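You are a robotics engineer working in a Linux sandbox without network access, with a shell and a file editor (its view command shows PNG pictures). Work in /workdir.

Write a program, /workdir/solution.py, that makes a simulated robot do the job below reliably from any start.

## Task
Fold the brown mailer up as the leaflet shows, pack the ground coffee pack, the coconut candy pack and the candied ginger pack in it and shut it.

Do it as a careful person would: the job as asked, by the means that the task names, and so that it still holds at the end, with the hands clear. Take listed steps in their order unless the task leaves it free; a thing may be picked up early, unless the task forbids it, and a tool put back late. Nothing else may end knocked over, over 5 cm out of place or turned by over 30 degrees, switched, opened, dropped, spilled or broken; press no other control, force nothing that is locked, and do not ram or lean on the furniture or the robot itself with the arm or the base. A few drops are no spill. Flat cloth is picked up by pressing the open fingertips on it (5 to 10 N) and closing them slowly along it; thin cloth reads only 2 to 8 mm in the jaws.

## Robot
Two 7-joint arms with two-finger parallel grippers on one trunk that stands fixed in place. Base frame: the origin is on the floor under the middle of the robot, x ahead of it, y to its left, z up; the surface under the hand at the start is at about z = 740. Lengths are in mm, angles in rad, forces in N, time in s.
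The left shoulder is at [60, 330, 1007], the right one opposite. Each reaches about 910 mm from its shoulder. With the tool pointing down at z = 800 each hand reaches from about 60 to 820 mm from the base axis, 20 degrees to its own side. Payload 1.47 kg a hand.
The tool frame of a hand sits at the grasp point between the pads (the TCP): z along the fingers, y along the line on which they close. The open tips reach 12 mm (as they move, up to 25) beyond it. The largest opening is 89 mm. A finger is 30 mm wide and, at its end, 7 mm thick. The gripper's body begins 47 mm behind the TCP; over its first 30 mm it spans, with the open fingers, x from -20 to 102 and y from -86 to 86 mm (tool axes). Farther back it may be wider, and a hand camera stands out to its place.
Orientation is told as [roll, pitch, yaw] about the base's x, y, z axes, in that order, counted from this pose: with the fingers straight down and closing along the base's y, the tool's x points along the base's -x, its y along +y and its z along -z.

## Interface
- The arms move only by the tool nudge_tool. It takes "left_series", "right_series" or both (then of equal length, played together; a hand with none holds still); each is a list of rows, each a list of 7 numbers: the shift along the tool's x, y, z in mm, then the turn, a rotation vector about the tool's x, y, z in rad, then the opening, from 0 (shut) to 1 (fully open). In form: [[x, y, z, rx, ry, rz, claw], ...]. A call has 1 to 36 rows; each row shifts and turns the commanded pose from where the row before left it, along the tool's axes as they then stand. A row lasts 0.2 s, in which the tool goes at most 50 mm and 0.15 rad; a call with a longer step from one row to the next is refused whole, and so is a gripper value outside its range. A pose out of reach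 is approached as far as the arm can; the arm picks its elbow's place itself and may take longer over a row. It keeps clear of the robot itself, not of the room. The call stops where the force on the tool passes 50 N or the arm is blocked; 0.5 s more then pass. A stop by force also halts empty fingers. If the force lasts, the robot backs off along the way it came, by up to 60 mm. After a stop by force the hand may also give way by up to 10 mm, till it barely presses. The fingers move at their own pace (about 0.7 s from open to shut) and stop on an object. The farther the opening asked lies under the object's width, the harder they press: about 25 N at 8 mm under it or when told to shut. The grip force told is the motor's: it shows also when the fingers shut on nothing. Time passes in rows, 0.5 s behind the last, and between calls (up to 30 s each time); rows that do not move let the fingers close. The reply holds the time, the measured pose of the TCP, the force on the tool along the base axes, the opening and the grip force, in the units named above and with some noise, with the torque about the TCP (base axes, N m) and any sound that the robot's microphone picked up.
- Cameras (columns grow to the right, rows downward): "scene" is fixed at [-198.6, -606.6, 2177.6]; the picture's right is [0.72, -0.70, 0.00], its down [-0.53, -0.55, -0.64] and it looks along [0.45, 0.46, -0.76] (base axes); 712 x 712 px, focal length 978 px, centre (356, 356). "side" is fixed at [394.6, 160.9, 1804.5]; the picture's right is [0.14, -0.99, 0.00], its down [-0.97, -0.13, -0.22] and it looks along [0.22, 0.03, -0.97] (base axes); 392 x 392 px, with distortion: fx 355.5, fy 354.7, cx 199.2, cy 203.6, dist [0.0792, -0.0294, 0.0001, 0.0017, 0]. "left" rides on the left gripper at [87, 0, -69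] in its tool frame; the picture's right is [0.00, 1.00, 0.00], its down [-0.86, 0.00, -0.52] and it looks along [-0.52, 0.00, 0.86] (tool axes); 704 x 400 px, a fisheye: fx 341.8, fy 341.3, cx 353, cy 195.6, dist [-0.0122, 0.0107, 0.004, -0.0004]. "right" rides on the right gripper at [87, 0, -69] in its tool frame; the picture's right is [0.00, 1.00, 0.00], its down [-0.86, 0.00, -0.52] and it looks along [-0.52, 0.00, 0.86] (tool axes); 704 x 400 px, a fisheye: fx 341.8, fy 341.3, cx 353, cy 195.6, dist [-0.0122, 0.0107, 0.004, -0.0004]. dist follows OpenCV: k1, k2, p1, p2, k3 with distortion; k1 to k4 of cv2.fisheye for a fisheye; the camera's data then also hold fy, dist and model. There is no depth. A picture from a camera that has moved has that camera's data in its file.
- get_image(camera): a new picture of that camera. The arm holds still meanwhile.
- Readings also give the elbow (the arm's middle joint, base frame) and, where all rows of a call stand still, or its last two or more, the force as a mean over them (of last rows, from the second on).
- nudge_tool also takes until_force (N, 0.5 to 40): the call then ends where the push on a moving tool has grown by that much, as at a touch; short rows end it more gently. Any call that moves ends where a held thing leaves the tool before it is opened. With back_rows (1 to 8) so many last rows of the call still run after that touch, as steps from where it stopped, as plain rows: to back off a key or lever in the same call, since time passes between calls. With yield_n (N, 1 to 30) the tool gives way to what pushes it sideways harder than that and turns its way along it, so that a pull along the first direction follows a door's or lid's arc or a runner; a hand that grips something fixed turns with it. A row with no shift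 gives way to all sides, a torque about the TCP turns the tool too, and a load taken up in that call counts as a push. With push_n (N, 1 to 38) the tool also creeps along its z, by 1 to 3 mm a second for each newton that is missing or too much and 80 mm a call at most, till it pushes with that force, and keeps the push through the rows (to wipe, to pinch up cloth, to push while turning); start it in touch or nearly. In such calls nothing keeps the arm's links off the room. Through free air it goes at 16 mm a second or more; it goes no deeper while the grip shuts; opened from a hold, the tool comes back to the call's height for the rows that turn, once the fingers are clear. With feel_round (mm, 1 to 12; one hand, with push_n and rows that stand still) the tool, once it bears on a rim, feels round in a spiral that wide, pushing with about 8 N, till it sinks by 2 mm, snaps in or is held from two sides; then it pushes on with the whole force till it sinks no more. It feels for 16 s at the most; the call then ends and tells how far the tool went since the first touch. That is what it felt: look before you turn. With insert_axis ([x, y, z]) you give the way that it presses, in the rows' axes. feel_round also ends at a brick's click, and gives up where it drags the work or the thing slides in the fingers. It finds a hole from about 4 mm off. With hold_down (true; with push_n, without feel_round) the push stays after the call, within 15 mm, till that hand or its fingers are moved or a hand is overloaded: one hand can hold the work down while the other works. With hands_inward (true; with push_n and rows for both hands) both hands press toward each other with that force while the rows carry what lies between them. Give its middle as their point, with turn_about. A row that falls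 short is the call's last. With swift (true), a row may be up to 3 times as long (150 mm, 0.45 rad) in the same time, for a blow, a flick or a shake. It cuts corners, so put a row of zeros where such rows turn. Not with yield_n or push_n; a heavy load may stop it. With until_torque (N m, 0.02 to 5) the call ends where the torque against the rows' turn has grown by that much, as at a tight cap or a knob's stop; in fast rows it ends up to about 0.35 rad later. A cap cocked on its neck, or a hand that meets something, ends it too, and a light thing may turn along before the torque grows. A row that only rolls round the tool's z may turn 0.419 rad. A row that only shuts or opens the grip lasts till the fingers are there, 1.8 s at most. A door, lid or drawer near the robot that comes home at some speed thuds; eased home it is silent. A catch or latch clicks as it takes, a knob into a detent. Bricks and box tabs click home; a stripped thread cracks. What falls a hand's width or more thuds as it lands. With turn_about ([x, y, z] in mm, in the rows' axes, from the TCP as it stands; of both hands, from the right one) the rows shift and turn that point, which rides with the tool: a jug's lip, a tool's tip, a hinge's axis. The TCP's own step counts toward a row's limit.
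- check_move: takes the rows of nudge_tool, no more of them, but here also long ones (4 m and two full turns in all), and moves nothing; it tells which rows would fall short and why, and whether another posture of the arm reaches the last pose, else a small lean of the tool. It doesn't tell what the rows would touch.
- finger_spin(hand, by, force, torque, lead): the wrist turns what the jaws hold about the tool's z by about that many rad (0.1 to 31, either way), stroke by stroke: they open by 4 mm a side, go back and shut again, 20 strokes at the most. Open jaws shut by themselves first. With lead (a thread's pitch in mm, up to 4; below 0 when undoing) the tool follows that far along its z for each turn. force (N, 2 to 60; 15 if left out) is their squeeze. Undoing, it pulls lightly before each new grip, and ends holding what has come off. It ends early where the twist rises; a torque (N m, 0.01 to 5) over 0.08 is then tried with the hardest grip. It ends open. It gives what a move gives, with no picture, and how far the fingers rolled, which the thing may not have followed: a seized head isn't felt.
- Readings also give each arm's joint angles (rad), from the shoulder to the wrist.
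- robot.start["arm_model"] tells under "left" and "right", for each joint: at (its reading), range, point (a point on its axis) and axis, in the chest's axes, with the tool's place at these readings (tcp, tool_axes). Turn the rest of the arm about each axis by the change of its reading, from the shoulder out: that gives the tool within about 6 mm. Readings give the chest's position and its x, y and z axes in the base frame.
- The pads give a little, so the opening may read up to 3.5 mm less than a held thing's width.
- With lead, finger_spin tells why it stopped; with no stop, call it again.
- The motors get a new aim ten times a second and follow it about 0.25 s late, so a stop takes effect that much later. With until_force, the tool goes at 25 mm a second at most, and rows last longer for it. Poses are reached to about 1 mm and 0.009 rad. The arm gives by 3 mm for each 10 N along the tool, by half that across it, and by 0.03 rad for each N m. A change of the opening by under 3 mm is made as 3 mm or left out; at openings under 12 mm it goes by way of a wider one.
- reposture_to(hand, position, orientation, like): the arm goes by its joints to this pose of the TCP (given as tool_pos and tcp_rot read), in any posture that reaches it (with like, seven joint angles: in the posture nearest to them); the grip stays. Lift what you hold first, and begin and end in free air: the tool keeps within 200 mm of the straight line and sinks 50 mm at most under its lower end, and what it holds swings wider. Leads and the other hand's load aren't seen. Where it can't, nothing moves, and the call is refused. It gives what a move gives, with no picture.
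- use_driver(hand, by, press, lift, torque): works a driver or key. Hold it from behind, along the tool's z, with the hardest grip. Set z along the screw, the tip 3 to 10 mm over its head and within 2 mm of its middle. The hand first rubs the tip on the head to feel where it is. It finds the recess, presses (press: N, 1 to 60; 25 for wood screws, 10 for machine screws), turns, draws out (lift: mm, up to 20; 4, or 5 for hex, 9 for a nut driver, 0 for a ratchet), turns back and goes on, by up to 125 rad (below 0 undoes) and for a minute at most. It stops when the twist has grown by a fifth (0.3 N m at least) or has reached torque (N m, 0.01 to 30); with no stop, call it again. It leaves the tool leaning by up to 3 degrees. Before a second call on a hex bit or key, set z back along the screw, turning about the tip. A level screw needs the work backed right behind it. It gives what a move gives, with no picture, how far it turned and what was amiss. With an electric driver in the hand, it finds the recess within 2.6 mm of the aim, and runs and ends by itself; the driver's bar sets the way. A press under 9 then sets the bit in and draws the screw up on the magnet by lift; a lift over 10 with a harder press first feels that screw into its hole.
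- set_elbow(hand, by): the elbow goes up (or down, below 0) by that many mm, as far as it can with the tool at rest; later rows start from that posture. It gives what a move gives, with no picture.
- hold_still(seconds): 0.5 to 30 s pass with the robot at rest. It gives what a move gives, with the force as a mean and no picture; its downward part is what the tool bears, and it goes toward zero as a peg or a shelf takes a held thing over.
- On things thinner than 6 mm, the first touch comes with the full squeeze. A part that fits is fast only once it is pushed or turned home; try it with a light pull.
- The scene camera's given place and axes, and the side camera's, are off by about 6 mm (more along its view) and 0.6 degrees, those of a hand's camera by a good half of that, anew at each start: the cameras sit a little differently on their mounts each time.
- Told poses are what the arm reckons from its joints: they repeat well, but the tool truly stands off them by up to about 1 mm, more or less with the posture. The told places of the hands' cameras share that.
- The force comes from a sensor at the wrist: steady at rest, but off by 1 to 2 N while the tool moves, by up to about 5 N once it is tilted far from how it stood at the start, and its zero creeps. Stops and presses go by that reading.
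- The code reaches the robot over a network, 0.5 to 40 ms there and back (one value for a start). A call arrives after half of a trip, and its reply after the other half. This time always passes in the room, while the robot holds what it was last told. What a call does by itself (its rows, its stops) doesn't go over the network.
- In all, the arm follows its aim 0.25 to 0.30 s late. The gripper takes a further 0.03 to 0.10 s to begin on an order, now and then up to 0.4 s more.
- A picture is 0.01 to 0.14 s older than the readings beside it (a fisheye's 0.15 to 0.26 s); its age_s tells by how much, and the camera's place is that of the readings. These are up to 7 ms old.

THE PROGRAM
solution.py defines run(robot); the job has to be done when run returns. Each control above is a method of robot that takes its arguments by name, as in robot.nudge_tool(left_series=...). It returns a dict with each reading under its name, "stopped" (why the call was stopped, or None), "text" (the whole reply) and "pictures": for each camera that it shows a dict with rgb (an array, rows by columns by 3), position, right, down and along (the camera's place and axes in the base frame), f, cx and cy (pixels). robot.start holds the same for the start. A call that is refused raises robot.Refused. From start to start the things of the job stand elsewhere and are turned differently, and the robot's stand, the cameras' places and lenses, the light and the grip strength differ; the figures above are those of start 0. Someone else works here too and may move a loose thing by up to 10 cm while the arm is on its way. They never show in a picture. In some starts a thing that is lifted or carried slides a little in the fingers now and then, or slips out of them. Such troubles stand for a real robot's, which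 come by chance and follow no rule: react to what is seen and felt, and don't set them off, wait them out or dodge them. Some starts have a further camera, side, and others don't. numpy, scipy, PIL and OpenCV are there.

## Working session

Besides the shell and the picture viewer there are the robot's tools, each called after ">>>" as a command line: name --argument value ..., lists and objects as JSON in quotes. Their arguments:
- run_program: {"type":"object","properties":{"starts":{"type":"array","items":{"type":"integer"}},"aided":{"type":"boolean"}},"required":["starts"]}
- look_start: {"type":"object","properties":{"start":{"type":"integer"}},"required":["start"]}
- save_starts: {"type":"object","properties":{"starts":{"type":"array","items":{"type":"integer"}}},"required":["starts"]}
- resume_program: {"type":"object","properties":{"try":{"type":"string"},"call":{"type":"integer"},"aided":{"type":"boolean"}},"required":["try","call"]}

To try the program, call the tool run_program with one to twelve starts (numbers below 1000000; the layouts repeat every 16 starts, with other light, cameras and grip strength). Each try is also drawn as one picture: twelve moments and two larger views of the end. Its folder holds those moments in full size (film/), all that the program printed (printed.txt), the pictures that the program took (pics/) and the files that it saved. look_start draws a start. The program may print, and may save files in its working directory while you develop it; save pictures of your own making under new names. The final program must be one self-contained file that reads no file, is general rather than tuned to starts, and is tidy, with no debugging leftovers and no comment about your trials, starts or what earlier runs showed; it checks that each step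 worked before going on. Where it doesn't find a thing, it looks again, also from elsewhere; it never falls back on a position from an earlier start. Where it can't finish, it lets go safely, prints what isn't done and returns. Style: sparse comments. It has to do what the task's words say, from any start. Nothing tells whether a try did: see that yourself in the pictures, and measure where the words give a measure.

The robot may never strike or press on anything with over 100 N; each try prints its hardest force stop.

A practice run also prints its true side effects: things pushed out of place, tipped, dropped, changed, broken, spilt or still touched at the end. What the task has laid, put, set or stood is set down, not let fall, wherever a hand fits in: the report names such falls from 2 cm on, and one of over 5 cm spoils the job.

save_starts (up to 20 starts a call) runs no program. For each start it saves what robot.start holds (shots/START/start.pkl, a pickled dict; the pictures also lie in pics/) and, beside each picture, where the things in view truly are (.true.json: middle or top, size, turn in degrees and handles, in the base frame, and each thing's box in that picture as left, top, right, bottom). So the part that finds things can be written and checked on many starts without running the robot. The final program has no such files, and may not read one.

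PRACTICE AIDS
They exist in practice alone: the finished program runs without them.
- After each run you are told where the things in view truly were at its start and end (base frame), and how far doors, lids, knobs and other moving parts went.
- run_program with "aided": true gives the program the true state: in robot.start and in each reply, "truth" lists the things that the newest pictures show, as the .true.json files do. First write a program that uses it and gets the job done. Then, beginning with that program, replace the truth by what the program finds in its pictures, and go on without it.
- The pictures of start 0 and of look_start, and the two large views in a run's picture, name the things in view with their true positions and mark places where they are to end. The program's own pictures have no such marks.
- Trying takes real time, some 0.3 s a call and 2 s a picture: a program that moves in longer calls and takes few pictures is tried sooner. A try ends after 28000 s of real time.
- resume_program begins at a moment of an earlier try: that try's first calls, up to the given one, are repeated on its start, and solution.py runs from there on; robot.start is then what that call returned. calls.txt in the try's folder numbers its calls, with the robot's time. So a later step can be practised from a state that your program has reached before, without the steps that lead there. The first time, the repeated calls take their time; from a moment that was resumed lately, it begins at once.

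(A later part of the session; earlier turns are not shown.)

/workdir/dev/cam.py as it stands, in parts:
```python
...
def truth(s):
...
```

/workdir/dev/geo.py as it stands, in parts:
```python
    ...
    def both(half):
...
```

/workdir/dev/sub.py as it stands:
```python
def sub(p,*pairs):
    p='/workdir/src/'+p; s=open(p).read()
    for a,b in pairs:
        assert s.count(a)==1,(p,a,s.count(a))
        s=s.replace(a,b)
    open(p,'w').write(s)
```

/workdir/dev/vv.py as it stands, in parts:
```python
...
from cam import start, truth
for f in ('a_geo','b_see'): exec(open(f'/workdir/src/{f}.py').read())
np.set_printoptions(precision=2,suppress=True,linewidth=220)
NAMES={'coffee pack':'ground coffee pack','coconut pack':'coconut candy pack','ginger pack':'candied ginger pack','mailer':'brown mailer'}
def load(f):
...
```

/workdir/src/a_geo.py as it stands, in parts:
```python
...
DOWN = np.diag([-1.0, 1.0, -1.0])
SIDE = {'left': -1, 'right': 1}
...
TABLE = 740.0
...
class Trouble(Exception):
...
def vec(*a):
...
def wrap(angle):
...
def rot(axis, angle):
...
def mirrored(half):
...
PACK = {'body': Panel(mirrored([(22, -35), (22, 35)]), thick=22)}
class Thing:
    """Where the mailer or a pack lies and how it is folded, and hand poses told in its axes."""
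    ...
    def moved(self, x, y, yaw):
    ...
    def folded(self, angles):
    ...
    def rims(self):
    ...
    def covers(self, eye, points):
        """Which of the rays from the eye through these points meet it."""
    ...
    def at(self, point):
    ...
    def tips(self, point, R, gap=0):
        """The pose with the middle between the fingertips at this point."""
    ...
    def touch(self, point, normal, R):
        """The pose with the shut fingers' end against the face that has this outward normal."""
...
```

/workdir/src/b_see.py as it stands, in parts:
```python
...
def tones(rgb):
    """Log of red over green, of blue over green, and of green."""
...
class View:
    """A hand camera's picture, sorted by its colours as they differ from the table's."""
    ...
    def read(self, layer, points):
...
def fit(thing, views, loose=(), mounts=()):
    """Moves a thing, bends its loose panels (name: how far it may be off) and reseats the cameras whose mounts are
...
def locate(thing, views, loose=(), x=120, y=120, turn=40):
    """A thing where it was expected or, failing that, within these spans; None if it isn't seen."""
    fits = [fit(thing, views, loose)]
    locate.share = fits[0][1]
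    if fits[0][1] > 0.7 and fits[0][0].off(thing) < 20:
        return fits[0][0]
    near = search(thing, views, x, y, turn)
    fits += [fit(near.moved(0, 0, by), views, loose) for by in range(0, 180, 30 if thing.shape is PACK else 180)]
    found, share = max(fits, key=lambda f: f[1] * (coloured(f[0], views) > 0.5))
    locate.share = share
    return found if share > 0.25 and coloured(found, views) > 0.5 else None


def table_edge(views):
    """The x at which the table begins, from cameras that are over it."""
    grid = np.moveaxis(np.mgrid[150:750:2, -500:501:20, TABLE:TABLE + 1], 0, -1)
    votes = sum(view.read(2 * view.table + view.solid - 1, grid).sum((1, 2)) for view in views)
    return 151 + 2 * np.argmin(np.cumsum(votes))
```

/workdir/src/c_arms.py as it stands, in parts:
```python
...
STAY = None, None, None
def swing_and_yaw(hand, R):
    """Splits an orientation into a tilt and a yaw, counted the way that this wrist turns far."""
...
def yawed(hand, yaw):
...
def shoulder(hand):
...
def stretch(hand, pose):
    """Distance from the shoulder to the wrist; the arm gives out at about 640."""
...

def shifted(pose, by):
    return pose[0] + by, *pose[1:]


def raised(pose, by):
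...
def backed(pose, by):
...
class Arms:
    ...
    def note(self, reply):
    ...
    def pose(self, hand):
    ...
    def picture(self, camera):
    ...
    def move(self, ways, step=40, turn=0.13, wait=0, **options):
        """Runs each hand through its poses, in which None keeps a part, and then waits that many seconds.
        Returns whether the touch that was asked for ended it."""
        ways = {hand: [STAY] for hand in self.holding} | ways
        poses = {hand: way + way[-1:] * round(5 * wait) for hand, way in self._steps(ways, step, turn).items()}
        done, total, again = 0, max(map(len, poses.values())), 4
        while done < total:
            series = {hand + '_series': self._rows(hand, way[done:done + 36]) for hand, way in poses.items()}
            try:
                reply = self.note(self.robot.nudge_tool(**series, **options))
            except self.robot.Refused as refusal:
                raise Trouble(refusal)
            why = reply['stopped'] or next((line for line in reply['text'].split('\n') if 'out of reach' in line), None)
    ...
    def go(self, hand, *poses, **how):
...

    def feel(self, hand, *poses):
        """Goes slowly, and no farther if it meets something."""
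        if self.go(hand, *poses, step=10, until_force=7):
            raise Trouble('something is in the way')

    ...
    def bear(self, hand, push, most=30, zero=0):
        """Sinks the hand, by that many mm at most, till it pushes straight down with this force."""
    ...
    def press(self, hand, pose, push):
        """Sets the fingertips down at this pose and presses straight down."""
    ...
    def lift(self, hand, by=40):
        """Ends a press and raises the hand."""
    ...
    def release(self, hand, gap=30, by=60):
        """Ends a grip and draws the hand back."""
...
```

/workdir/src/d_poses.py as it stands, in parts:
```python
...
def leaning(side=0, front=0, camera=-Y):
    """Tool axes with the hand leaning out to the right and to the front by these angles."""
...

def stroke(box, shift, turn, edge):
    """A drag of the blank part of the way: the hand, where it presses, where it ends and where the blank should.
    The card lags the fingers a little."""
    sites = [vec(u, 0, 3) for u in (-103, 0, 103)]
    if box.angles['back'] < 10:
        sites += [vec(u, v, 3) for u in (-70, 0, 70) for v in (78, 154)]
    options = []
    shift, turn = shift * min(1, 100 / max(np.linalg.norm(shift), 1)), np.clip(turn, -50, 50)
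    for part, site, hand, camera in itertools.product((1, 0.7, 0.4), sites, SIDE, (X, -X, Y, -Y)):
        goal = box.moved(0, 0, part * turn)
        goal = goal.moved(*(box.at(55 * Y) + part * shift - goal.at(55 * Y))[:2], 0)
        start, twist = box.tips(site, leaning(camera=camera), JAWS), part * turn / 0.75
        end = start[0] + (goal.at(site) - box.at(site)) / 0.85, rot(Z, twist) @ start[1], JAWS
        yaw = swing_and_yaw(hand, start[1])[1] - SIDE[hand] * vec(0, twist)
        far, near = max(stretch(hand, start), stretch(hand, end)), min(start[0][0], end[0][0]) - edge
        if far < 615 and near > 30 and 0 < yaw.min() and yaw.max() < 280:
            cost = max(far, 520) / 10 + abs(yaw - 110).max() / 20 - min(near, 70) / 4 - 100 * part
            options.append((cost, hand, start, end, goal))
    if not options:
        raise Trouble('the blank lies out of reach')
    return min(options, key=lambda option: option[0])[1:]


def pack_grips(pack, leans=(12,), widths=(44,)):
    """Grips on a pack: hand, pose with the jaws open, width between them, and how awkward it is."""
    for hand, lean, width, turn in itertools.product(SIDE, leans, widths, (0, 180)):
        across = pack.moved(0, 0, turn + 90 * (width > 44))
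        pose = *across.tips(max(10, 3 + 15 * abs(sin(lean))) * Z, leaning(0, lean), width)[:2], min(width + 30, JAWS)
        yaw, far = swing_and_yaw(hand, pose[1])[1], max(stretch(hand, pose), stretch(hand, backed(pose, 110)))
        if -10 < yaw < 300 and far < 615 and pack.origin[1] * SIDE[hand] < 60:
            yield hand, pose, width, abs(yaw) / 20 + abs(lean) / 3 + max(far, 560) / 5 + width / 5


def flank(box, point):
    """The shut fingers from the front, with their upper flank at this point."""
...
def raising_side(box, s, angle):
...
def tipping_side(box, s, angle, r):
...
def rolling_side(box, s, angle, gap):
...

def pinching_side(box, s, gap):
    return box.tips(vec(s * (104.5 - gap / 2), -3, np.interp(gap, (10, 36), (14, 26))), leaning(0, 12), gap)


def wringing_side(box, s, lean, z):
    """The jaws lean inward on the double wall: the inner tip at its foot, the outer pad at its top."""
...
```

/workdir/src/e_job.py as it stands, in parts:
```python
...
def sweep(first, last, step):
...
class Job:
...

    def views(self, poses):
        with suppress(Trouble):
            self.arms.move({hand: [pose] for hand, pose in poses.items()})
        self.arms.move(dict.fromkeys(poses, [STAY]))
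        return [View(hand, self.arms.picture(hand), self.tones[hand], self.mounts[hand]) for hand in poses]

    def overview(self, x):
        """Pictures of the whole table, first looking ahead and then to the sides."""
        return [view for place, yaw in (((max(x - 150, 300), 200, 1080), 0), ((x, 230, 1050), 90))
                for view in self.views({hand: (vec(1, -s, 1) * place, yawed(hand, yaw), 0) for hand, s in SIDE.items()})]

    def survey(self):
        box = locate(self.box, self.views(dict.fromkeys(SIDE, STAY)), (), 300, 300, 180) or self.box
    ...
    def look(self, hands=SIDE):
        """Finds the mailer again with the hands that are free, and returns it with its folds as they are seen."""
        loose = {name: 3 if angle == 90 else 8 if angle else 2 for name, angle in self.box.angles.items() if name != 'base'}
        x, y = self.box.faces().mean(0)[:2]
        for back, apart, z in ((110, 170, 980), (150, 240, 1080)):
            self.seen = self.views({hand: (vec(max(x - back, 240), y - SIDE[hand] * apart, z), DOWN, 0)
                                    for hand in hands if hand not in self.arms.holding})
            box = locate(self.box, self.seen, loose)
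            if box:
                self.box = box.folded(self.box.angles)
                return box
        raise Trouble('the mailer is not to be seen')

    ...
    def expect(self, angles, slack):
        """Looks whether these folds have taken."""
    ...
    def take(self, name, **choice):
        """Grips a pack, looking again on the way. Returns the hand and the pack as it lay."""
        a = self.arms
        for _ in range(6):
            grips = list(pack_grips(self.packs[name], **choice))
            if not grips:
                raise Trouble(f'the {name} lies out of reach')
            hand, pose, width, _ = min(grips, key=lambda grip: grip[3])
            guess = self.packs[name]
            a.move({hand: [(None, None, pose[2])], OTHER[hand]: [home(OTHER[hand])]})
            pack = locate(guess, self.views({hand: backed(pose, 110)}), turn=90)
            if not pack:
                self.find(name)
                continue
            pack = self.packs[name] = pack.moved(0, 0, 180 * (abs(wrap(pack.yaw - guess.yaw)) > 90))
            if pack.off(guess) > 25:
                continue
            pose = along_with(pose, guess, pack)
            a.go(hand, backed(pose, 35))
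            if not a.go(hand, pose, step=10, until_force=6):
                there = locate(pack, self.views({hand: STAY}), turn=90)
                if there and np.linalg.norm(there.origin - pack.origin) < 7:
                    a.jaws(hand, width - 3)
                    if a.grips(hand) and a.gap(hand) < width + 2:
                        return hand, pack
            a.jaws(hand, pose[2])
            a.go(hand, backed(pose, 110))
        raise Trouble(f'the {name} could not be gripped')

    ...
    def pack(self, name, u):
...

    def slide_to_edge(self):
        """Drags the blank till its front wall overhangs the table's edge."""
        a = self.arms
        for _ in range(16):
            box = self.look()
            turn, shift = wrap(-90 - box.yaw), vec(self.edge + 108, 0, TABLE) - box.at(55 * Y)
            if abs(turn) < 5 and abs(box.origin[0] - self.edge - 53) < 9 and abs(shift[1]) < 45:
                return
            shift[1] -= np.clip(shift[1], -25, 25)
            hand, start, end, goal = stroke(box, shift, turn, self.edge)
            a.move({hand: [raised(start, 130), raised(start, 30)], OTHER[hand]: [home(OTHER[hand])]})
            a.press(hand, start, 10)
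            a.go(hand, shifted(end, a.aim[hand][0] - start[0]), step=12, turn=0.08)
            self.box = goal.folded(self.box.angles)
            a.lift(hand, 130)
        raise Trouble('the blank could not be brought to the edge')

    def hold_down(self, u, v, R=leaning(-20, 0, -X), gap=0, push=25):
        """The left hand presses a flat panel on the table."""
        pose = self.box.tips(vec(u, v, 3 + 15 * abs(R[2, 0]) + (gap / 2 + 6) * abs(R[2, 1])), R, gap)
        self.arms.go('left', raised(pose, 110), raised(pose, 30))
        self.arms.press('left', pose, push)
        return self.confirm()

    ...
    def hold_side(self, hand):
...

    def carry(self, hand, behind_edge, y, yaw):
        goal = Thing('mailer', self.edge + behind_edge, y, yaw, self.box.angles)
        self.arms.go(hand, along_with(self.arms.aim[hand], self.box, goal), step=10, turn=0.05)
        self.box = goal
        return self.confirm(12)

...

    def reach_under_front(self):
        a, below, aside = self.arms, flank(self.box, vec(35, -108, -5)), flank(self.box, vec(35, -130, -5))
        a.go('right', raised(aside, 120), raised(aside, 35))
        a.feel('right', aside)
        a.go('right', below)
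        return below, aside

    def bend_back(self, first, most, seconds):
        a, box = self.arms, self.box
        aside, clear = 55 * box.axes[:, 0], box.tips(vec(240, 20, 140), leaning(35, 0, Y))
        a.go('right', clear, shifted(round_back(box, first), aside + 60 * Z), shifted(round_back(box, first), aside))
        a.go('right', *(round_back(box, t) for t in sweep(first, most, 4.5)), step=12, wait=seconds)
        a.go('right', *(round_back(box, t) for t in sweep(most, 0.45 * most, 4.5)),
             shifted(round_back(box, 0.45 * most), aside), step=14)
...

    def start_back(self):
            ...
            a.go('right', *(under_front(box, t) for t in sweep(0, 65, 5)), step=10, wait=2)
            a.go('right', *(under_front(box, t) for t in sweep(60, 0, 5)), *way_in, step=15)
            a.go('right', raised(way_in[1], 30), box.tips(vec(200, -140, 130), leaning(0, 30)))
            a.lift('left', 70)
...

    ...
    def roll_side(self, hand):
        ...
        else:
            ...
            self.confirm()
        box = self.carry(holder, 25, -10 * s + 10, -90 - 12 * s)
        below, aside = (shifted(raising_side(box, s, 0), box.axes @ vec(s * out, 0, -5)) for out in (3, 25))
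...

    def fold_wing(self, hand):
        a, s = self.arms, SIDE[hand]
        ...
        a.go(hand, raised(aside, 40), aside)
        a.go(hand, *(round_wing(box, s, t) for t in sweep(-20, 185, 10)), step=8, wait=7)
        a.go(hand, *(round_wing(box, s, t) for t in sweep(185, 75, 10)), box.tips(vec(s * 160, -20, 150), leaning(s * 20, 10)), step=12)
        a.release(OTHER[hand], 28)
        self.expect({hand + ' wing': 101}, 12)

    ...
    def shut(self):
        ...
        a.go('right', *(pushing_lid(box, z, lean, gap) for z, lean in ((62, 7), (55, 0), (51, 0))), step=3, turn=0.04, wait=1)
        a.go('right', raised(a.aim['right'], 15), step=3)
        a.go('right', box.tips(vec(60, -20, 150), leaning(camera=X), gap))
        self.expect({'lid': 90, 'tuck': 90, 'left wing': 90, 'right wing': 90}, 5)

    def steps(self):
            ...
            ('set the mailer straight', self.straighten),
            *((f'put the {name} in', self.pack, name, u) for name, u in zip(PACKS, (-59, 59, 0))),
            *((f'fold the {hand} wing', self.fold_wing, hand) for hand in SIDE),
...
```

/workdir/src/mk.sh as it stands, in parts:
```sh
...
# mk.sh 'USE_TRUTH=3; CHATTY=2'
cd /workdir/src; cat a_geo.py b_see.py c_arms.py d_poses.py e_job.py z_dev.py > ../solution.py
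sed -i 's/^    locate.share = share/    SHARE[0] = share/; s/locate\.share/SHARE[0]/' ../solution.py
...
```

View /workdir/runs/048_start0/film.png

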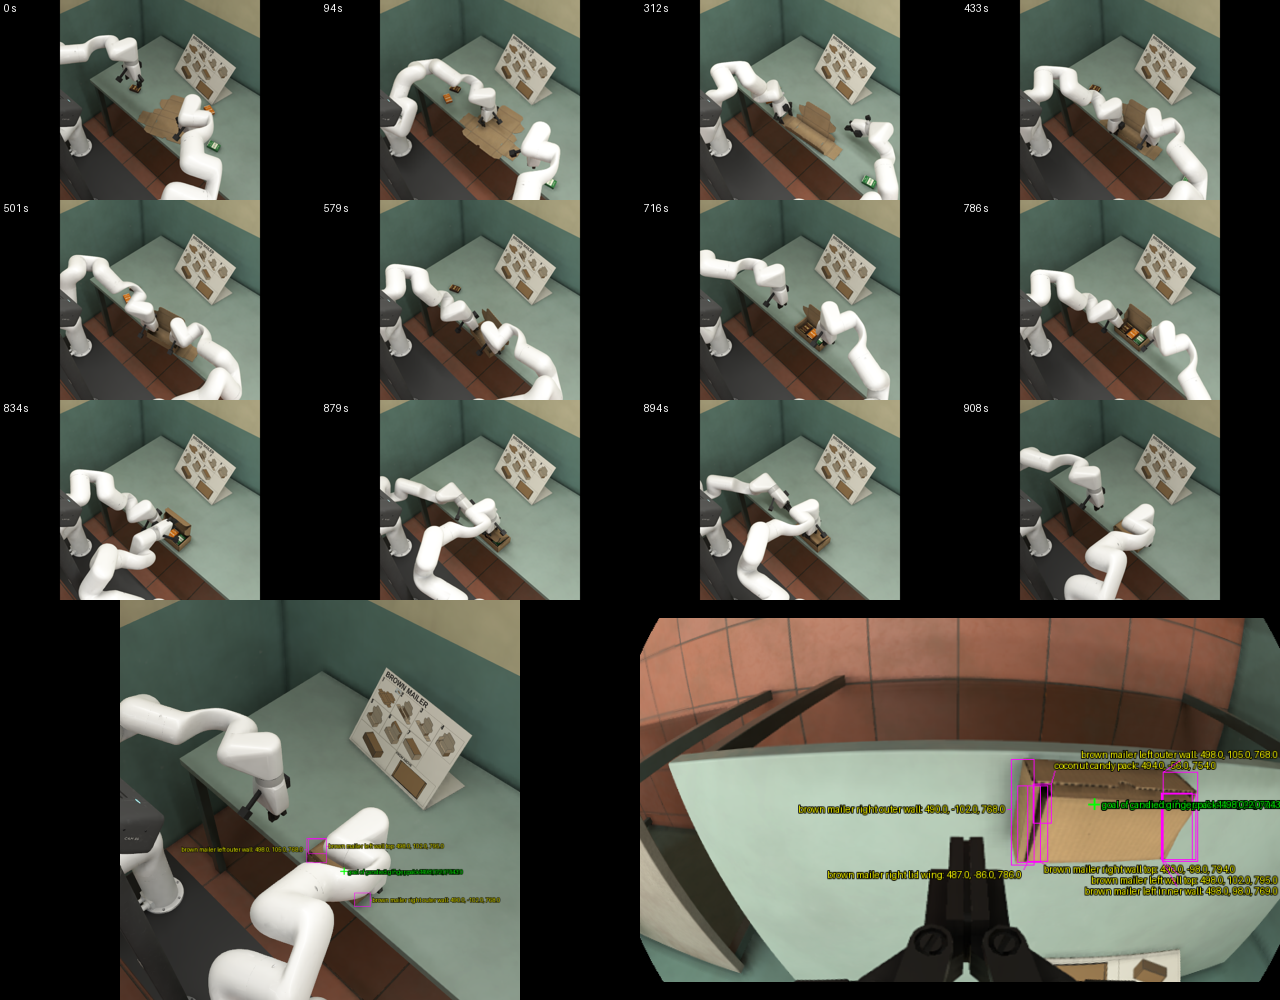

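```bash
cd /workdir; python3 dev/sh.py 048_start0 "crease the tuck" "xxx" | cut -c1-200; echo; python3 dev/sh.py 048_start9 "shut the" "xxx" | cut -c1-200;  echo; python3 dev/sh.py 047_start7 "shut the" "xxx" | cut -c1-200
```

```text
[572] ===== crease the tuck flap t=792 edge 431 clicks 2
[574] pinch:887 t=796 l:[-99 -15 34] F[0 -1 0] w28
[582] look53 mailer x1 s0.88 f=90 b=89 lw=103 lo=89 lt=90 li=90 rw=103 ro=89 rt=90 ri=90 ERR [1 2] 0 TRUE f=90 b=89 lw=102 lo=90 lt=86 li=94 ri=86 tilt 0
[585] crease_tuck:1022 t=815 l:[-99 -15 34] F[-1 -2 6] w10 r:[30 51 175] F[0 0 0] w40
[590] crease_tuck:1024 t=828 l:[-100 -14 33] F[-1 2 3] w10 r:[29 54 149] F[0 -2 -1] w3 | [505, 4, 742] -89 0 f=90 l=-8 t=108 lw=102 lo=90 lt=86 li=94 rw=102 rt=93
[593] crease_tuck:1025 t=831 l:[-99 -15 33] F[-1 -1 5] w10 r:[30 32 162] F[0 0 1] w3 | [502, 3, 742] -90 0 f=90 b=89 t=68 lw=102 lo=90 lt=86 li=94 rw=102
[597] crease_tuck:1027 t=834 l:[-99 -15 33] F[0 -1 2] w10 r:[30 -13 181] F[1 0 0] w30 | [502, 3, 741] -90 0 f=90 b=89 t=63 lw=102 lo=90 lt=86 li=94 rw=102
[606] look54 mailer x2 s0.99 f=90 b=90 t=63 lw=102 lo=88 lt=90 li=90 rw=103 ro=88 rt=90 ri=90 ERR [1 1] 0 TRUE t=63 lw=102 lo=90 lt=85 li=94 rw=102 ro=90 rt=93 ri=86 tilt 0
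[606] ===== shut the lid t=850 edge 431 clicks 2
[608] press:496 t=854 l:[-97 -10 65] F[0 0 1] w0
[616] look55 mailer x1 s0.98 f=90 b=90 t=63 lw=102 lo=88 lt=90 li=90 rw=103 ro=89 rt=90 ri=90 ERR [1 2] 0 TRUE f=90 b=89 t=63 lw=102 lo=90 lt=85 li=94 rw=102 tilt 0
[622] shut:1042 t=875 l:[-97 -10 59] F[0 2 18] w0 r:[20 -49 108] F[0 1 3] w75 | [501, 3, 741] -90 0 f=90 l=48 t=63 lw=102 lo=90 lt=85 li=94 rw=102 rt=93
[625] shut:1043 t=877 l:[-96 -11 59] F[0 1 18] w0 r:[20 -34 106] F[-2 -1 1] w46 | [497, 2, 741] -92 0 f=90 l=46 t=74 lw=102 lo=90 lt=85 li=94 rw=102 rt=93
[628] shut:1045 t=878 l:[-96 -11 59] F[0 1 18] w0 r:[20 -28 99] F[0 -2 2] w46 | [497, 2, 741] -92 0 f=90 l=47 t=93 lw=102 lo=90 lt=85 li=94 rw=102 rt=93
[631] shut:1045 t=879 l:[-96 -11 59] F[0 1 18] w0 r:[20 -23 94] F[1 -3 3] w46 | [497, 2, 741] -92 0 f=90 l=48 t=106 lw=102 lo=90 lt=85 li=94 rw=102 rt=93
[634] shut:1045 t=881 l:[-96 -11 59] F[0 1 18] w0 r:[20 -18 90] F[1 -3 3] w46 | [497, 2, 741] -92 0 f=90 l=49 t=116 lw=102 lo=90 lt=85 li=94 rw=102 rt=93
[637] shut:1045 t=882 l:[-96 -11 59] F[1 1 18] w0 r:[20 -15 88] F[0 -4 3] w46 | [498, 2, 741] -91 0 f=90 l=48 t=117 lw=102 lo=90 lt=85 li=94 rw=102 rt=93
[640] shut:1045 t=884 l:[-96 -11 59] F[0 1 18] w0 r:[20 -17 78] F[0 -3 4] w47 | [500, 2, 741] -91 0 f=90 l=55 t=117 lw=102 lo=90 lt=85 li=94 rw=102 rt=93
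[643] shut:1045 t=886 l:[-96 -11 59] F[0 1 19] w0 r:[21 -17 72] F[1 2 6] w53 | [499, 2, 741] -91 0 f=90 l=54 t=117 lw=102 lo=90 lt=85 li=94 rw=102 rt=93
[646] shut:1047 t=887 l:[-96 -12 59] F[0 0 19] w0 r:[21 -32 69] F[0 4 3] w50 | [495, 1, 741] -93 0 f=90 l=67 t=104 lw=102 lo=90 lt=85 li=94 rw=102 rt=93
[647] stop: stopped in row 1 (right hand): the held thing left the tool; the commanded pose is now the
[653] shut:1050 t=894 r:[21 -29 65] F[2 -1 16] w53 | [496, 2, 741] -92 0 f=90 b=91 l=74 t=106 lw=103 lt=85 rw=102 ro=90 rt=93 ri=86
[654] stop: stopped in row 5 (right hand): the held thing left the tool; the commanded pose is now the
[657] shut:1051 t=897 r:[20 -36 66] F[0 1 1] w49 | [494, 2, 741] -92 0 f=90 b=91 l=77 t=100 lw=102 lt=85 rw=102 ro=90 rt=93 ri=86
[663] look56 mailer x2 s0.94 f=90 b=93 l=90 t=90 lw=90 lo=88 lt=90 li=90 rw=90 ro=88 rt=90 ri=90 ERR [1 0] 0 TRUE lw=102 lo=90 lt=85 li=94 rw=102 ro=90 rt=93 ri=86 tilt 0
[666] truth [494 2] -92 f=90 b=91 l=77 t=100 lw=102 lo=90 lt=85 li=94 rw=102 ro=90 rt=93 ri=86 [('cof', -59, 4, 14, -1), ('coc', 57, 2, 14, -1), ('gin', -1, 3, 14, -1)]

[1015] ===== shut the lid t=1347 edge 379 clicks 2
[1017] press:496 t=1352 l:[-97 -9 65] F[-1 0 0] w0
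[1023] note: ['right hand out of reach, approached as far as the arm can: row 1 (row 1: joint 6, 7 at its end (1 is at the shoulder); short by 1 mm and 0 rad)']
[1025] look82 mailer x1 s0.98 f=90 b=89 t=64 lw=101 lo=90 lt=90 li=90 rw=98 ro=89 rt=90 ri=90 ERR [1 1] 1 TRUE f=90 b=89 t=64 lw=99 lo=90 lt=92 li=88 rw=102 tilt 0
[1030] shut:1042 t=1369 l:[-94 -10 60] F[0 3 17] w0 r:[20 -49 108] F[0 1 2] w76 | [452, 9, 741] -90 0 f=90 l=48 t=64 lw=99 lo=90 lt=95 li=84 rw=102 rt=93
[1033] shut:1043 t=1371 l:[-94 -10 60] F[-1 1 18] w0 r:[20 -35 106] F[-1 0 1] w46 | [452, 9, 741] -90 0 f=90 l=48 t=67 lw=99 lo=90 lt=95 li=84 rw=102 rt=93
[1036] shut:1045 t=1372 l:[-94 -10 60] F[-1 1 18] w0 r:[20 -29 98] F[-1 -2 2] w46 | [452, 9, 741] -90 0 f=90 l=49 t=86 lw=99 lo=90 lt=95 li=84 rw=102 rt=93
[1039] shut:1045 t=1374 l:[-94 -10 60] F[-1 1 18] w0 r:[20 -23 93] F[0 -2 2] w46 | [452, 9, 741] -90 0 f=90 l=50 t=99 lw=99 lo=90 lt=95 li=84 rw=102 rt=93
[1042] shut:1045 t=1375 l:[-94 -10 60] F[-1 1 18] w0 r:[20 -19 90] F[2 -3 3] w46 | [452, 9, 741] -90 0 f=90 l=50 t=107 lw=99 lo=90 lt=95 li=84 rw=102 rt=93
[1045] shut:1045 t=1376 l:[-94 -10 60] F[-1 1 18] w0 r:[20 -16 87] F[2 -3 3] w46 | [452, 9, 741] -90 0 f=90 l=52 t=113 lw=99 lo=90 lt=95 li=84 rw=102 rt=93
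[1048] shut:1045 t=1378 l:[-94 -10 60] F[-1 1 18] w0 r:[20 -18 77] F[0 -3 3] w46 | [452, 9, 741] -90 0 f=90 l=58 t=115 lw=99 lo=90 lt=95 li=84 rw=102 rt=93
[1051] shut:1045 t=1380 l:[-94 -10 60] F[-1 1 18] w0 r:[20 -20 69] F[-1 -1 3] w51 | [452, 9, 741] -90 0 f=90 l=63 t=113 lw=99 lo=90 lt=95 li=84 rw=102 rt=93
[1052] stop: stopped in row 5 (right hand): the held thing left the tool; the commanded pose is now the
[1055] shut:1047 t=1382 l:[-94 -10 60] F[-2 -1 12] w0 r:[20 -33 67] F[1 2 3] w49 | [451, 9, 741] -91 0 f=89 l=72 t=102 lw=99 lo=90 lt=95 li=84 rw=102 rt=93
[1061] shut:1050 t=1388 r:[19 -36 53] F[0 0 4] w49 | [450, 9, 741] -91 0 f=89 b=91 l=91 t=88 lo=90 lt=95 rw=102 ro=90 rt=93 ri=86
[1064] shut:1051 t=1390 r:[20 -35 66] F[0 0 0] w48 | [450, 9, 741] -91 0 f=89 b=91 l=91 t=88 lo=90 lt=95 rw=102 ro=90 rt=93 ri=86
[1066] note: ['right hand out of reach, approached as far as the arm can: row 25 (row 25: joint 6, 7 at its end (1 is at the shoulder); short by 2 mm and 0 rad']
[1069] look83 mailer x2 s0.89 f=87 b=92 l=90 t=90 lw=90 lo=90 lt=90 li=90 rw=90 ro=93 rt=90 ri=90 ERR [2 -2] 0 TRUE lw=99 lo=90 lt=95 li=84 rw=102 ro=90 rt=93 ri=86 tilt 0 USED TRUTH
[1072] truth [450 9] -91 f=89 b=91 l=91 t=88 lw=99 lo=90 lt=95 li=84 rw=102 ro=90 rt=93 ri=86 [('cof', -57, 4, 13, 0), ('coc', 56, 5, 13, 0), ('gin', 1, 6, 13, 0)]
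Traceback (most recent call last):
  File "/workdir/dev/sh.py", line 3, in <module>
    for l in open(f'/workdir/runs/{f}/log.txt'):
             ~~~~^^^^^^^^^^^^^^^^^^^^^^^^^^^^^^
FileNotFoundError: [Errno 2] No such file or directory: '/workdir/runs/047_start7/log.txt'
```

```bash
cd /workdir
cd dev; cat > /tmp/ed.py <<'E'
import sys; sys.path.insert(0,'/workdir/dev')
from sub import sub
sub('c_arms.py',
('''def shifted(pose, by):''','''def bearing(hand, point):
    """How far inward of straight ahead a point lies, seen from the shoulder."""
    x, y, _ = point - shoulder(hand)
    return np.degrees(np.arctan2(SIDE[hand] * y, x))


def reaches(hand, pose):
    return stretch(hand, pose) < 615 and 15 < swing_and_yaw(hand, pose[1])[1] + bearing(hand, pose[0]) < 340


def shifted(pose, by):'''),
('''        ways = {hand: [STAY] for hand in self.holding} | ways
''',''),
('''    def feel(self, hand, *poses):''','''    def untwist(self, hand):
        """Brings the elbow up and unwinds the wrist, if the hand is in free air."""
        p, R, gap = self.aim[hand]
        turn = bearing(hand, p)
        like = np.radians([turn, 0, 0, 115, 0, 69, turn + swing_and_yaw(hand, R)[1] - 180])
        if p[2] > 950:
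            with suppress(self.robot.Refused):
                self.note(self.robot.reposture_to(hand=hand, position=p.tolist(), like=like.tolist(),
                                                  orientation=Rotation.from_matrix(R @ DOWN).as_euler('xyz').tolist()))
                self.aim[hand] = *self.pose(hand), gap

    def feel(self, hand, *poses):'''))
s=open('/workdir/src/d_poses.py').read()
a,b=s.index('def stroke('),s.index('def pack_grips(')
sub('d_poses.py',(s[a:b],'''def stroke(box, shift, turn, edge):
    """The hands' ways in a drag of the blank part of the way, and where it should end. It lags them a little."""
    sites = mirrored([(103, -50), (160, 0)] + [(103, 50), (95, 105), (80, 198)] * int(box.angles['back'] < 10))
    shift, turn = shift * min(1, 100 / max(np.linalg.norm(shift), 1)), np.clip(turn, -50, 50)

    def gone(part):
        turned = box.moved(0, 0, part * turn)
        return turned.moved(*(box.at(55 * Y) + part * shift - turned.at(55 * Y))[:2], 0)

    def way(hand, site, track):
        lean = np.interp(max(b.at(site)[0] for b in track), (450, 750), (0, 28))
        R = rot(Y, -lean) @ rot(X, 6 * SIDE[hand]) @ yawed(hand, 25)
        return [b.touch(site, Z, b.axes.T @ R) for b in track]

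    for part in (1, 0.7, 0.4):
        track, options = [gone(k) for k in np.linspace(0, part / 0.85, 5)], []
        for pair in itertools.permutations(sites, 2):
            ways = {hand: way(hand, vec(*site, 3), track) for hand, site in zip(SIDE, pair)}
            left, right = (np.array([pose[0] for pose in ways[hand]]) for hand in SIDE)
            apart, near = min(left[:, 1] - right[:, 1]), min(*left[:, 0], *right[:, 0]) - edge
            if apart > 180 and near > 25 and all(reaches(hand, pose) for hand in SIDE for pose in ways[hand]):
                options.append((min(apart, 230) + min(near, 60), ways))
        if options:
            return max(options, key=lambda option: option[0])[1], gone(part)
    raise Trouble('the blank lies out of reach')


'''),
('''        if -10 < yaw < 300 and far < 615 and pack.origin[1] * SIDE[hand] < 60:''','''        if reaches(hand, pose) and reaches(hand, backed(pose, 110)) and pack.origin[1] * SIDE[hand] < 60:'''),
('''        yaw, far = swing_and_yaw(hand, pose[1])[1], max(stretch(hand, pose), stretch(hand, backed(pose, 110)))
''','''        yaw, far = swing_and_yaw(hand, pose[1])[1], stretch(hand, pose)
'''),
('max(far, 560) / 5 + width / 5','max(far, 560) / 5 + width / 2'),
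('''def pinching_side(box, s, gap):
    return box.tips(vec(s * (104.5 - gap / 2), -3, np.interp(gap, (10, 36), (14, 26))), leaning(0, 12), gap)''',
'''def pinching_side(box, s, gap, z, outer_pad=104.5):
    return box.tips(vec(s * (outer_pad - gap / 2), -3, z), leaning(0, 12), gap)'''))
E
python3 /tmp/ed.py; cat > /tmp/s.py <<'E'
import sys; sys.path.insert(0,'/workdir/dev')
from vv import *
for f in ('c_arms','d_poses'): exec(open(f'/workdir/src/{f}.py').read())
E=[430,229,431,480,430,430,531,430,430,380,480,380,380,430,380,430]
for s in range(16):
  m=truth(s)['brown mailer']
  for et in (.7,.97):
    box=Thing('mailer',*m['centre'][:2],m['yaw']); edge=E[s]; txt=''; far=0; low=999
    for i in range(16):
        front=max(edge-45,209)
        turn, shift = wrap(-90 - box.yaw), vec(front + 160, 0, TABLE) - box.at(55 * Y)
        if abs(turn) < 4 and abs(box.at(vec(35,-105,0))[0]-front) < 6 and abs(shift[1]) < 45: break
        shift[1] -= np.clip(shift[1], -25, 25)
        try: ways,goal=stroke(box,shift,turn,edge)
        except Trouble: txt+=' FAIL'; break
        t=wrap(goal.yaw-box.yaw); d=goal.at(55*Y)-box.at(55*Y)
        sites=[np.int32(np.round((box.axes.T@(w[0][0]+25*w[0][1][:,2]-box.origin))[:2])).tolist() for w in ways.values()]
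        for k in np.linspace(.2,1,5)*et/.85:
            b=box.moved(0,0,k*t); b=b.moved(*(box.at(55*Y)+k*d-b.at(55*Y))[:2],0)
            far=max(far,b.rims()[0][:,0].max()-edge); low=min(low,b.at(55*Y)[0]-edge)
        box=b; txt+=f' {t:+.0f}{sites}'.replace(', ',',').replace('[[','[').replace(']]',']').replace('],[','|')
    print(s,i,f'far{far:.0f} com{low:.0f}',txt)
E
python3 /tmp/s.py | cut -c1-220
```

```text
0 2 far370 com117  -23[-160,0|103,50] -4[-160,0|103,50]
0 2 far366 com107  -23[-160,0|103,50] +3[-160,0|103,50]
1 1 far361 com143  -12[-80,198|160,0]
1 1 far359 com137  -12[-80,198|160,0]
2 3 far429 com117  -10[-80,198|160,0] -2[-160,0|103,50] -0[-160,0|103,50]
2 2 far424 com110  -10[-80,198|160,0] +1[-80,198|160,0]
3 1 far351 com122  +10[-95,105|160,0]
3 1 far348 com110  +10[-95,105|160,0]
4 2 far363 com116  -27[-95,105|160,0] -5[-160,0|103,50]
4 2 far360 com108  -27[-95,105|160,0] +4[-160,0|103,50]
5 3 far386 com116  -50[-80,198|103,-50] -50[-80,198|160,0] -21[-80,198|160,0]
5 3 far380 com113  -50[-80,198|103,-50] -46[-95,105|160,0] +6[-160,0|103,50]
6 5 far349 com103  +50[103,-50|-95,105] +50[-103,-50|-80,198] +50[-103,-50|80,198] +42[-160,0|103,50] +7[-160,0|103,50]
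6 4 far352 com104  +50[103,-50|-95,105] +50[-103,-50|-80,198] +50[-160,0|95,105] -5[-80,198|160,0]
7 2 far383 com118  -3[-160,0|103,50] -1[-160,0|103,50]
7 2 far378 com103  -3[-160,0|103,50] +0[-160,0|103,50]
8 3 far412 com117  +38[-160,0|160,0] +7[-95,105|160,0] +1[-80,198|160,0]
8 2 far410 com110  +38[-160,0|160,0] -5[-160,0|103,50]
9 6 far372 com115  -50[95,105|-103,-50] -35[80,198|-103,-50] -50[80,198|103,-50] -50[-80,198|160,0] -27[-95,105|160,0] -5[-80,198|160,0]
9 4 far371 com103  -50[95,105|-103,-50] -50[80,198|103,-50] -50[-80,198|160,0] -8[-80,198|160,0]
10 5 far362 com115  -35[80,198|-103,-50] -50[80,198|103,-50] -50[-80,198|103,-50] -42[-95,105|160,0] -7[-80,198|160,0]
10 3 far361 com114  -35[80,198|-103,-50] -50[80,198|103,-50] -50[-80,198|160,0]
11 2 far397 com119  +45[-103,50|95,105] +8[-95,105|160,0]
11 2 far394 com112  +45[-103,50|95,105] -6[-80,198|160,0]
12 2 far380 com117  -3[-160,0|103,50] -1[-160,0|103,50]
12 2 far375 com104  -3[-160,0|103,50] +0[-160,0|103,50]
13 2 far396 com118  +11[-95,105|160,0] +2[-80,198|160,0]
13 2 far390 com102  +11[-95,105|160,0] -2[-80,198|160,0]
14 1 far332 com118  +6[-95,105|160,0]
14 1 far331 com112  +6[-95,105|160,0]
15 4 far402 com115  +50[-103,-50|-80,198] +50[-160,0|80,198] +36[-160,0|103,50] +6[-160,0|103,50]
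15 2 far397 com106  +50[-103,-50|-80,198] +50[-160,0|80,198]
```

```bash
cd /workdir/dev; cat > /tmp/ed.py <<'E'
import sys; sys.path.insert(0,'/workdir/dev')
from sub import sub
s=open('/workdir/src/e_job.py').read()
def part(a,b): return s[s.index(a):s.index(b)]
sub('e_job.py',
(part('    def views(self','    def overview'),'''    def views(self, poses):
        """Pictures from these poses, or from as near as the hands come."""
        a, ways = self.arms, {hand: [pose] for hand, pose in poses.items()}
        with suppress(Trouble):
            a.move(ways)
        for hand in poses:
            a.untwist(hand)
        with suppress(Trouble):
            a.move(ways)
        return [View(hand, a.picture(hand), self.tones[hand], self.mounts[hand]) for hand in poses]

'''),
('''(vec(max(x - back, 240), y - SIDE[hand] * apart, z), DOWN, 0)''','''(vec(max(x - back, 240), np.clip(y - SIDE[hand] * apart, -270, 270), z), DOWN, 0)'''),
('np.linalg.norm(there.origin - pack.origin) < 7','np.linalg.norm(there.origin - pack.origin) < 12'),
(part('    def slide_to_edge','    def hold_down'),'''    def slide_to_edge(self):
        """Drags the blank till its front wall overhangs the table's edge, as far as the robot's stand leaves room."""
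        a, front = self.arms, max(self.edge - 45, 209)
        for _ in range(12):
            box = self.look()
            turn, shift = wrap(-90 - box.yaw), vec(front + 160, 0, TABLE) - box.at(55 * Y)
            if abs(turn) < 4 and abs(box.at(vec(35, -105, 0))[0] - front) < 6 and abs(shift[1]) < 45:
                return
            shift[1] -= np.clip(shift[1], -25, 25)
            ways, goal = stroke(box, shift, turn, self.edge)
            a.move({hand: [raised(way[0], 140), raised(way[0], 30)] for hand, way in ways.items()})
            for hand, way in ways.items():
                a.press(hand, way[0], 10)
            a.move({hand: [shifted(pose, a.aim[hand][0] - way[0][0]) for pose in way[1:]] for hand, way in ways.items()}, step=12)
            self.box = goal.folded(self.box.angles)
            for hand in SIDE:
                a.lift(hand, 140)
        raise Trouble('the blank could not be brought to the edge')

'''),
(part('    def reach_under_front','    def bend_back'),'''    def reach_under_front(self):
        """Lowers the right hand's fingers past the front wall's edge, and returns that pose."""
        room = np.clip(self.box.at(vec(35, -105, 0))[0] - 199, 4, 20)
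        pose = flank(self.box, vec(35, -105 - room, 0))
        self.arms.go('right', raised(backed(pose, 40), 90), backed(pose, 40))
        self.arms.feel('right', pose)
        return pose

'''),
('''sweep(60, 0, 5)), *way_in, step=15)
            a.go('right', raised(way_in[1], 30), box.tips''','''sweep(60, 0, 5)), way_in, backed(way_in, 40), step=15)
            a.go('right', box.tips'''),
(part("        box = self.carry(holder, 25","    def fold_wing"),'''        box = self.carry(holder, self.edge + 47, -10 * s + 10, -90 - 12 * s)
        if box.angles[hand + ' outer']:
            around = pinching_side(box, s, 64, 42, 142)
            a.go(hand, raised(around, 110), raised(around, 40))
            a.feel(hand, around)
            a.go(hand, pinching_side(box, s, 64, 47), pinching_side(box, s, 40, 47), step=4, wait=0.4)
        else:
            self.curl_side(hand)
        clicks = a.clicks
        a.go(hand, pinching_side(box, s, 36, 26), pinching_side(box, s, 33, 17), step=3, wait=0.4)
        a.go(hand, *(pinching_side(box, s, gap, 18) for gap in (28, 22, 18)), step=8, wait=0.4)
        a.go(hand, wringing_side(box, s, 5, 22), step=3, wait=0.8)
        a.go(hand, wringing_side(box, s, 14, 16), step=2, turn=0.03)
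        a.bear(hand, 28, 12)
        a.release(hand, 34)
        top = box.tips(vec(s * 98.5, 0, 60), leaning(0, 12))
        a.go(hand, raised(top, 15), wait=0.4)
        a.press(hand, top, 22)
        for push in (30, 38):
            if a.clicks == clicks:
                a.bear(hand, push, 8)
        a.lift(hand, 30)
        if a.clicks == clicks:
            raise Trouble('the tab did not click')
        self.box = box.folded({hand + ' outer': 90, hand + ' top': 90, hand + ' inner': 90})
        a.release(holder)
        self.expect({hand + ' outer': 90}, 15)

    def curl_side(self, hand):
        """Raises the outer wall from below and tips the inner one over it, ending with the jaws astride both."""
        a, s, box = self.arms, SIDE[hand], self.box
        below, aside = (shifted(raising_side(box, s, 0), box.axes @ vec(s * out, 0, -5)) for out in (3, 25))
        a.go(hand, raised(aside, 100), raised(aside, 35))
        a.feel(hand, aside)
        a.go(hand, below, *(raising_side(box, s, t) for t in sweep(0, 90, 6)), step=10)
        a.go(hand, *(tipping_side(box, s, t, 18) for t in sweep(0, 105, 5)), step=8, wait=3)
        a.go(hand, tipping_side(box, s, 90, 18), tipping_side(box, s, 88, 36),
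             *(rolling_side(box, s, 90, gap) for gap in sweep(0, 60, 10)), step=4)
        a.go(hand, *(rolling_side(box, s, t, np.interp(t, (115, 130, 140), (60, 46, 38))) for t in sweep(95, 140, 5)), step=8)
        self.box = box.folded({hand + ' outer': 52, hand + ' top': 53, hand + ' inner': 62})

    def straighten(self):
        self.hold_side('left')
        self.carry('left', max(self.edge + 75, 470), 0, -90)
        self.arms.release('left')

'''),
('''    def carry(self, hand, behind_edge, y, yaw):
        goal = Thing('mailer', self.edge + behind_edge, y, yaw, self.box.angles)''','''    def carry(self, hand, x, y, yaw):
        goal = Thing('mailer', x, y, yaw, self.box.angles)'''),
("sweep(-20, 185, 10)), step=8, wait=7)","sweep(-20, 185, 10)), step=8, wait=2)"),
("{hand + ' wing': 101}, 12)","{hand + ' wing': 96}, 15)"),
("(-59, 59, 0)","(-57, 57, 0)"),
('''        a.go('right', raised(a.aim['right'], 15), step=3)
''','''        home = a.pose('right')[0][2] < a.aim['right'][0][2] + 5
        a.go('right', raised(a.aim['right'], 15), step=3)
'''))
sub('b_see.py',
("fits[0][1] > 0.7 and","fits[0][1] > (0.45 if thing.shape is PACK else 0.7) and"),
('''def table_edge(''','''def fillings(thing, name, views):
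    """Angles from a panel's own down to flat, and for each how much more card than ground the mailer would cover."""
    angles = np.linspace(thing.angles[name], 0, 16)
    rays = thing.at(55 * Y) + np.mgrid[-300:301:5, -350:351:5, :1].reshape(3, -1).T
    scores = np.zeros(len(angles))
    for view in views:
        shown = view.read(view.colour['mailer'] - view.ground, rays)
        scores += [shown @ thing.folded({name: angle}).covers(view.eye, rays) for angle in angles]
    return angles, scores


def table_edge('''))
E
python3 /tmp/ed.py; cat > /tmp/t.py <<'E'
import sys; sys.path.insert(0,'/workdir/dev')
from vv import *
import re,os
np.set_printoptions(precision=0,suppress=True,linewidth=220)
W={'crease the back wall':['back'],'fold the front wall':['front'],'fold the back wall':['back'],'fold the left ears':['left front ear','left back ear'],'fold the right ears':['right front ear','right back ear'],'fold the left side':['left outer'],'fold the right side':['right outer'],'fold the left wing':['left wing'],'fold the right wing':['right wing'],'crease the tuck flap':['tuck'],'shut the lid':['lid']}
for run in sys.argv[1:]:
    last={}
    for f in sorted(glob.glob(f'/workdir/runs/{run}/look*.pkl')):
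        L=pickle.load(open(f,'rb'))
        if L['prior'][0]=='mailer': last[L['step']]=f
    for step,names in W.items():
        if step not in last: continue
        L=look(run,last[step]); box=fit(L['prior'],L['V'],L['loose'])[0].folded(L['prior'].angles)
        for n in names:
            t=time.time(); a,sc=fillings(box,n,L['V'])
            print(run,f'{n:16}',f'want {a[0]:.0f} true {L["true"].angles[n]:.0f} best {a[sc.argmax()]:.0f}',np.int32(sc-sc[0]),f'{time.time()-t:.1f}s')
E
python3 /tmp/t.py 048_start0 048_start9
```

```text
048_start0 back             want 55 true 54 best 55 [    0   -60  -194  -342  -497  -655  -812  -972 -1137 -1306 -1558 -1930 -2308 -2672 -3028 -3355] 0.2s
048_start0 front            want 82 true 82 best 82 [   0    0  -27 -104 -191 -254 -283 -289 -272 -248 -225 -198 -180 -159 -147 -140] 0.2s
048_start0 back             want 80 true 82 best 80 [    0  -337  -630  -892 -1122 -1347 -1565 -1788 -2005 -2218 -2455 -2713 -3098 -3527 -3985 -4464] 0.2s
048_start0 left front ear   want 88 true 89 best 88 [0 0 0 0 0 0 0 0 0 0 0 0 0 0 0 0] 0.2s
048_start0 left back ear    want 86 true 85 best 86 [   0   -1   -7  -13  -25  -38  -46  -55  -65  -74  -84  -90  -96  -97 -101  -98] 0.2s
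048_start0 right front ear  want 88 true 89 best 0 [0 0 0 0 0 0 0 0 0 0 0 0 0 0 0 0] 0.2s
048_start0 right back ear   want 86 true 86 best 86 [   0   -4  -11  -24  -39  -49  -62  -74  -82  -95 -103 -113 -118 -120 -120 -122] 0.2s
048_start0 left outer       want 90 true 90 best 90 [   0   -4  -30  -52  -87 -108 -129 -138 -147 -153 -149 -149 -146 -133 -122 -107] 0.2s
048_start0 right outer      want 90 true 90 best 90 [   0   -4  -28  -51  -78 -103 -121 -132 -139 -143 -145 -140 -132 -129 -118 -106] 0.2s
048_start0 left wing        want 101 true 102 best 101 [   0  -34  -71 -104 -130 -181 -233 -286 -333 -371 -398 -415 -417 -415 -411 -416] 0.2s
048_start0 right wing       want 101 true 102 best 101 [   0  -39  -80 -114 -139 -184 -240 -296 -340 -375 -398 -405 -402 -396 -390 -394] 0.2s
048_start0 tuck             want 64 true 63 best 55 [    0     9    15  -336  -764 -1145 -1464 -1499 -1517 -1530 -1534 -1539 -1545 -1549 -1552 -1555] 0.2s
048_start0 lid              want 90 true 77 best 78 [    0    -2    16   -29  -100  -181  -282  -395  -706 -1353 -2038 -2742 -3455 -4131 -4776 -5337] 0.2s
048_start9 back             want 55 true 54 best 55 [    0   -95  -235  -384  -524  -679  -832  -985 -1137 -1307 -1538 -1894 -2266 -2620 -2963 -3296] 0.2s
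048_start9 front            want 82 true 82 best 82 [   0   -1  -26  -85 -147 -180 -191 -179 -156 -130 -105  -82  -67  -47  -36  -29] 0.2s
048_start9 back             want 80 true 140 best 80 [    0  -317  -598  -856 -1081 -1311 -1533 -1756 -1977 -2206 -2445 -2686 -3086 -3515 -3954 -4403] 0.2s
048_start9 left front ear   want 88 true 88 best 88 [0 0 0 0 0 0 0 0 0 0 0 0 0 0 0 0] 0.2s
048_start9 left back ear    want 86 true 88 best 86 [  0   0  -3 -10 -19 -31 -38 -48 -58 -66 -75 -82 -85 -87 -90 -88] 0.2s
048_start9 right front ear  want 88 true 88 best 0 [0 0 0 0 0 0 0 0 0 0 0 0 0 0 0 0] 0.2s
048_start9 right back ear   want 86 true 87 best 86 [   0   -4  -14  -27  -38  -49  -63  -73  -82  -95  -99 -104 -106 -105 -103 -104] 0.2s
048_start9 left outer       want 90 true 90 best 90 [   0   -8  -29  -53  -80 -104 -120 -130 -135 -139 -136 -133 -125 -109  -94  -81] 0.2s
048_start9 right outer      want 90 true 90 best 90 [   0  -15  -42  -64  -96 -117 -137 -151 -157 -163 -162 -158 -152 -144 -133 -119] 0.2s
048_start9 left wing        want 101 true 99 best 94 [   0    9  -11  -37  -63 -108 -163 -218 -259 -303 -334 -357 -373 -382 -398 -413] 0.2s
048_start9 right wing       want 101 true 102 best 101 [   0  -17  -50  -81 -108 -140 -193 -244 -288 -323 -355 -368 -372 -372 -372 -379] 0.2s
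048_start9 tuck             want 64 true 64 best 38 [   0    0    0    0    0    0    4  -15  -38  -61  -88 -111 -140 -163 -189 -212] 0.2s
048_start9 lid              want 90 true 91 best 90 [    0    -1   -28   -79  -138  -205  -287  -376  -686 -1081 -1472 -1961 -2457 -2950 -3433 -3786] 0.2s
```

```bash
cd /workdir; sed -n '640,660p' runs/048_start0/calls.txt | cut -c1-330; grep -n "^\[64[3-9]\]\|^\[65" runs/048_start0/log.txt | cut -c1-250
```

```text
640 883.6 s get_image
641 885.6 s nudge_tool
642 885.6 s get_image
643 885.6 s get_image
644 887.2 s nudge_tool
645 887.2 s get_image
646 887.2 s get_image
647 888.2 s nudge_tool
648 889.3 s nudge_tool
649 890.0 s nudge_tool
650 891.1 s nudge_tool
651 894.5 s nudge_tool
652 894.5 s get_image
653 894.5 s get_image
654 896.0 s nudge_tool
655 897.0 s nudge_tool
656 897.0 s get_image
657 897.0 s get_image
658 898.1 s nudge_tool
659 905.9 s nudge_tool
660 906.6 s nudge_tool
179:[643] shut:1045 t=886 l:[-96.3 -10.9  59.2] F[ 0.3  0.7 18.6] w0.0 r:[ 20.6 -17.4  72.5] F[0.8 1.6 5.7] w53.3 | [499.0, 2.0, 741.0] -91.0 0 f=90 l=54 t=117 lfe=89 lbe=90 lw=102 lo=90 lt=85 li=94 rw=102 rt=93
180:[646] shut:1047 t=887 l:[-96.3 -11.5  59.4] F[ 0.1 -0.1 18.7] w0.0 r:[ 20.9 -31.8  69. ] F[-0.1  4.3  3.2] w50.0 | [495.0, 1.0, 741.0] -93.0 0 f=90 l=67 t=104 lfe=89 lbe=90 lw=102 lo=90 lt=85 li=94 rw=102 rt=93
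181:[647]   stop: stopped in row 1 (right hand): the held thing left the tool; the commanded pose is now the
182:[653] shut:1050 t=894 r:[ 20.6 -29.1  64.8] F[ 1.8 -0.8 16. ] w53.3 | [496.0, 2.0, 741.0] -92.0 0 f=90 b=91 l=74 t=106 lw=103 lt=85 rfe=89 rw=102 ro=90 rt=93 ri=86
183:[654]   stop: stopped in row 5 (right hand): the held thing left the tool; the commanded pose is now the
184:[657] shut:1051 t=897 r:[ 20.1 -35.6  66.1] F[0.2 0.6 0.7] w49.0 | [494.0, 2.0, 741.0] -92.0 0 f=90 b=91 l=77 t=100 lw=102 lt=85 rfe=89 rw=102 ro=90 rt=93 ri=86
```

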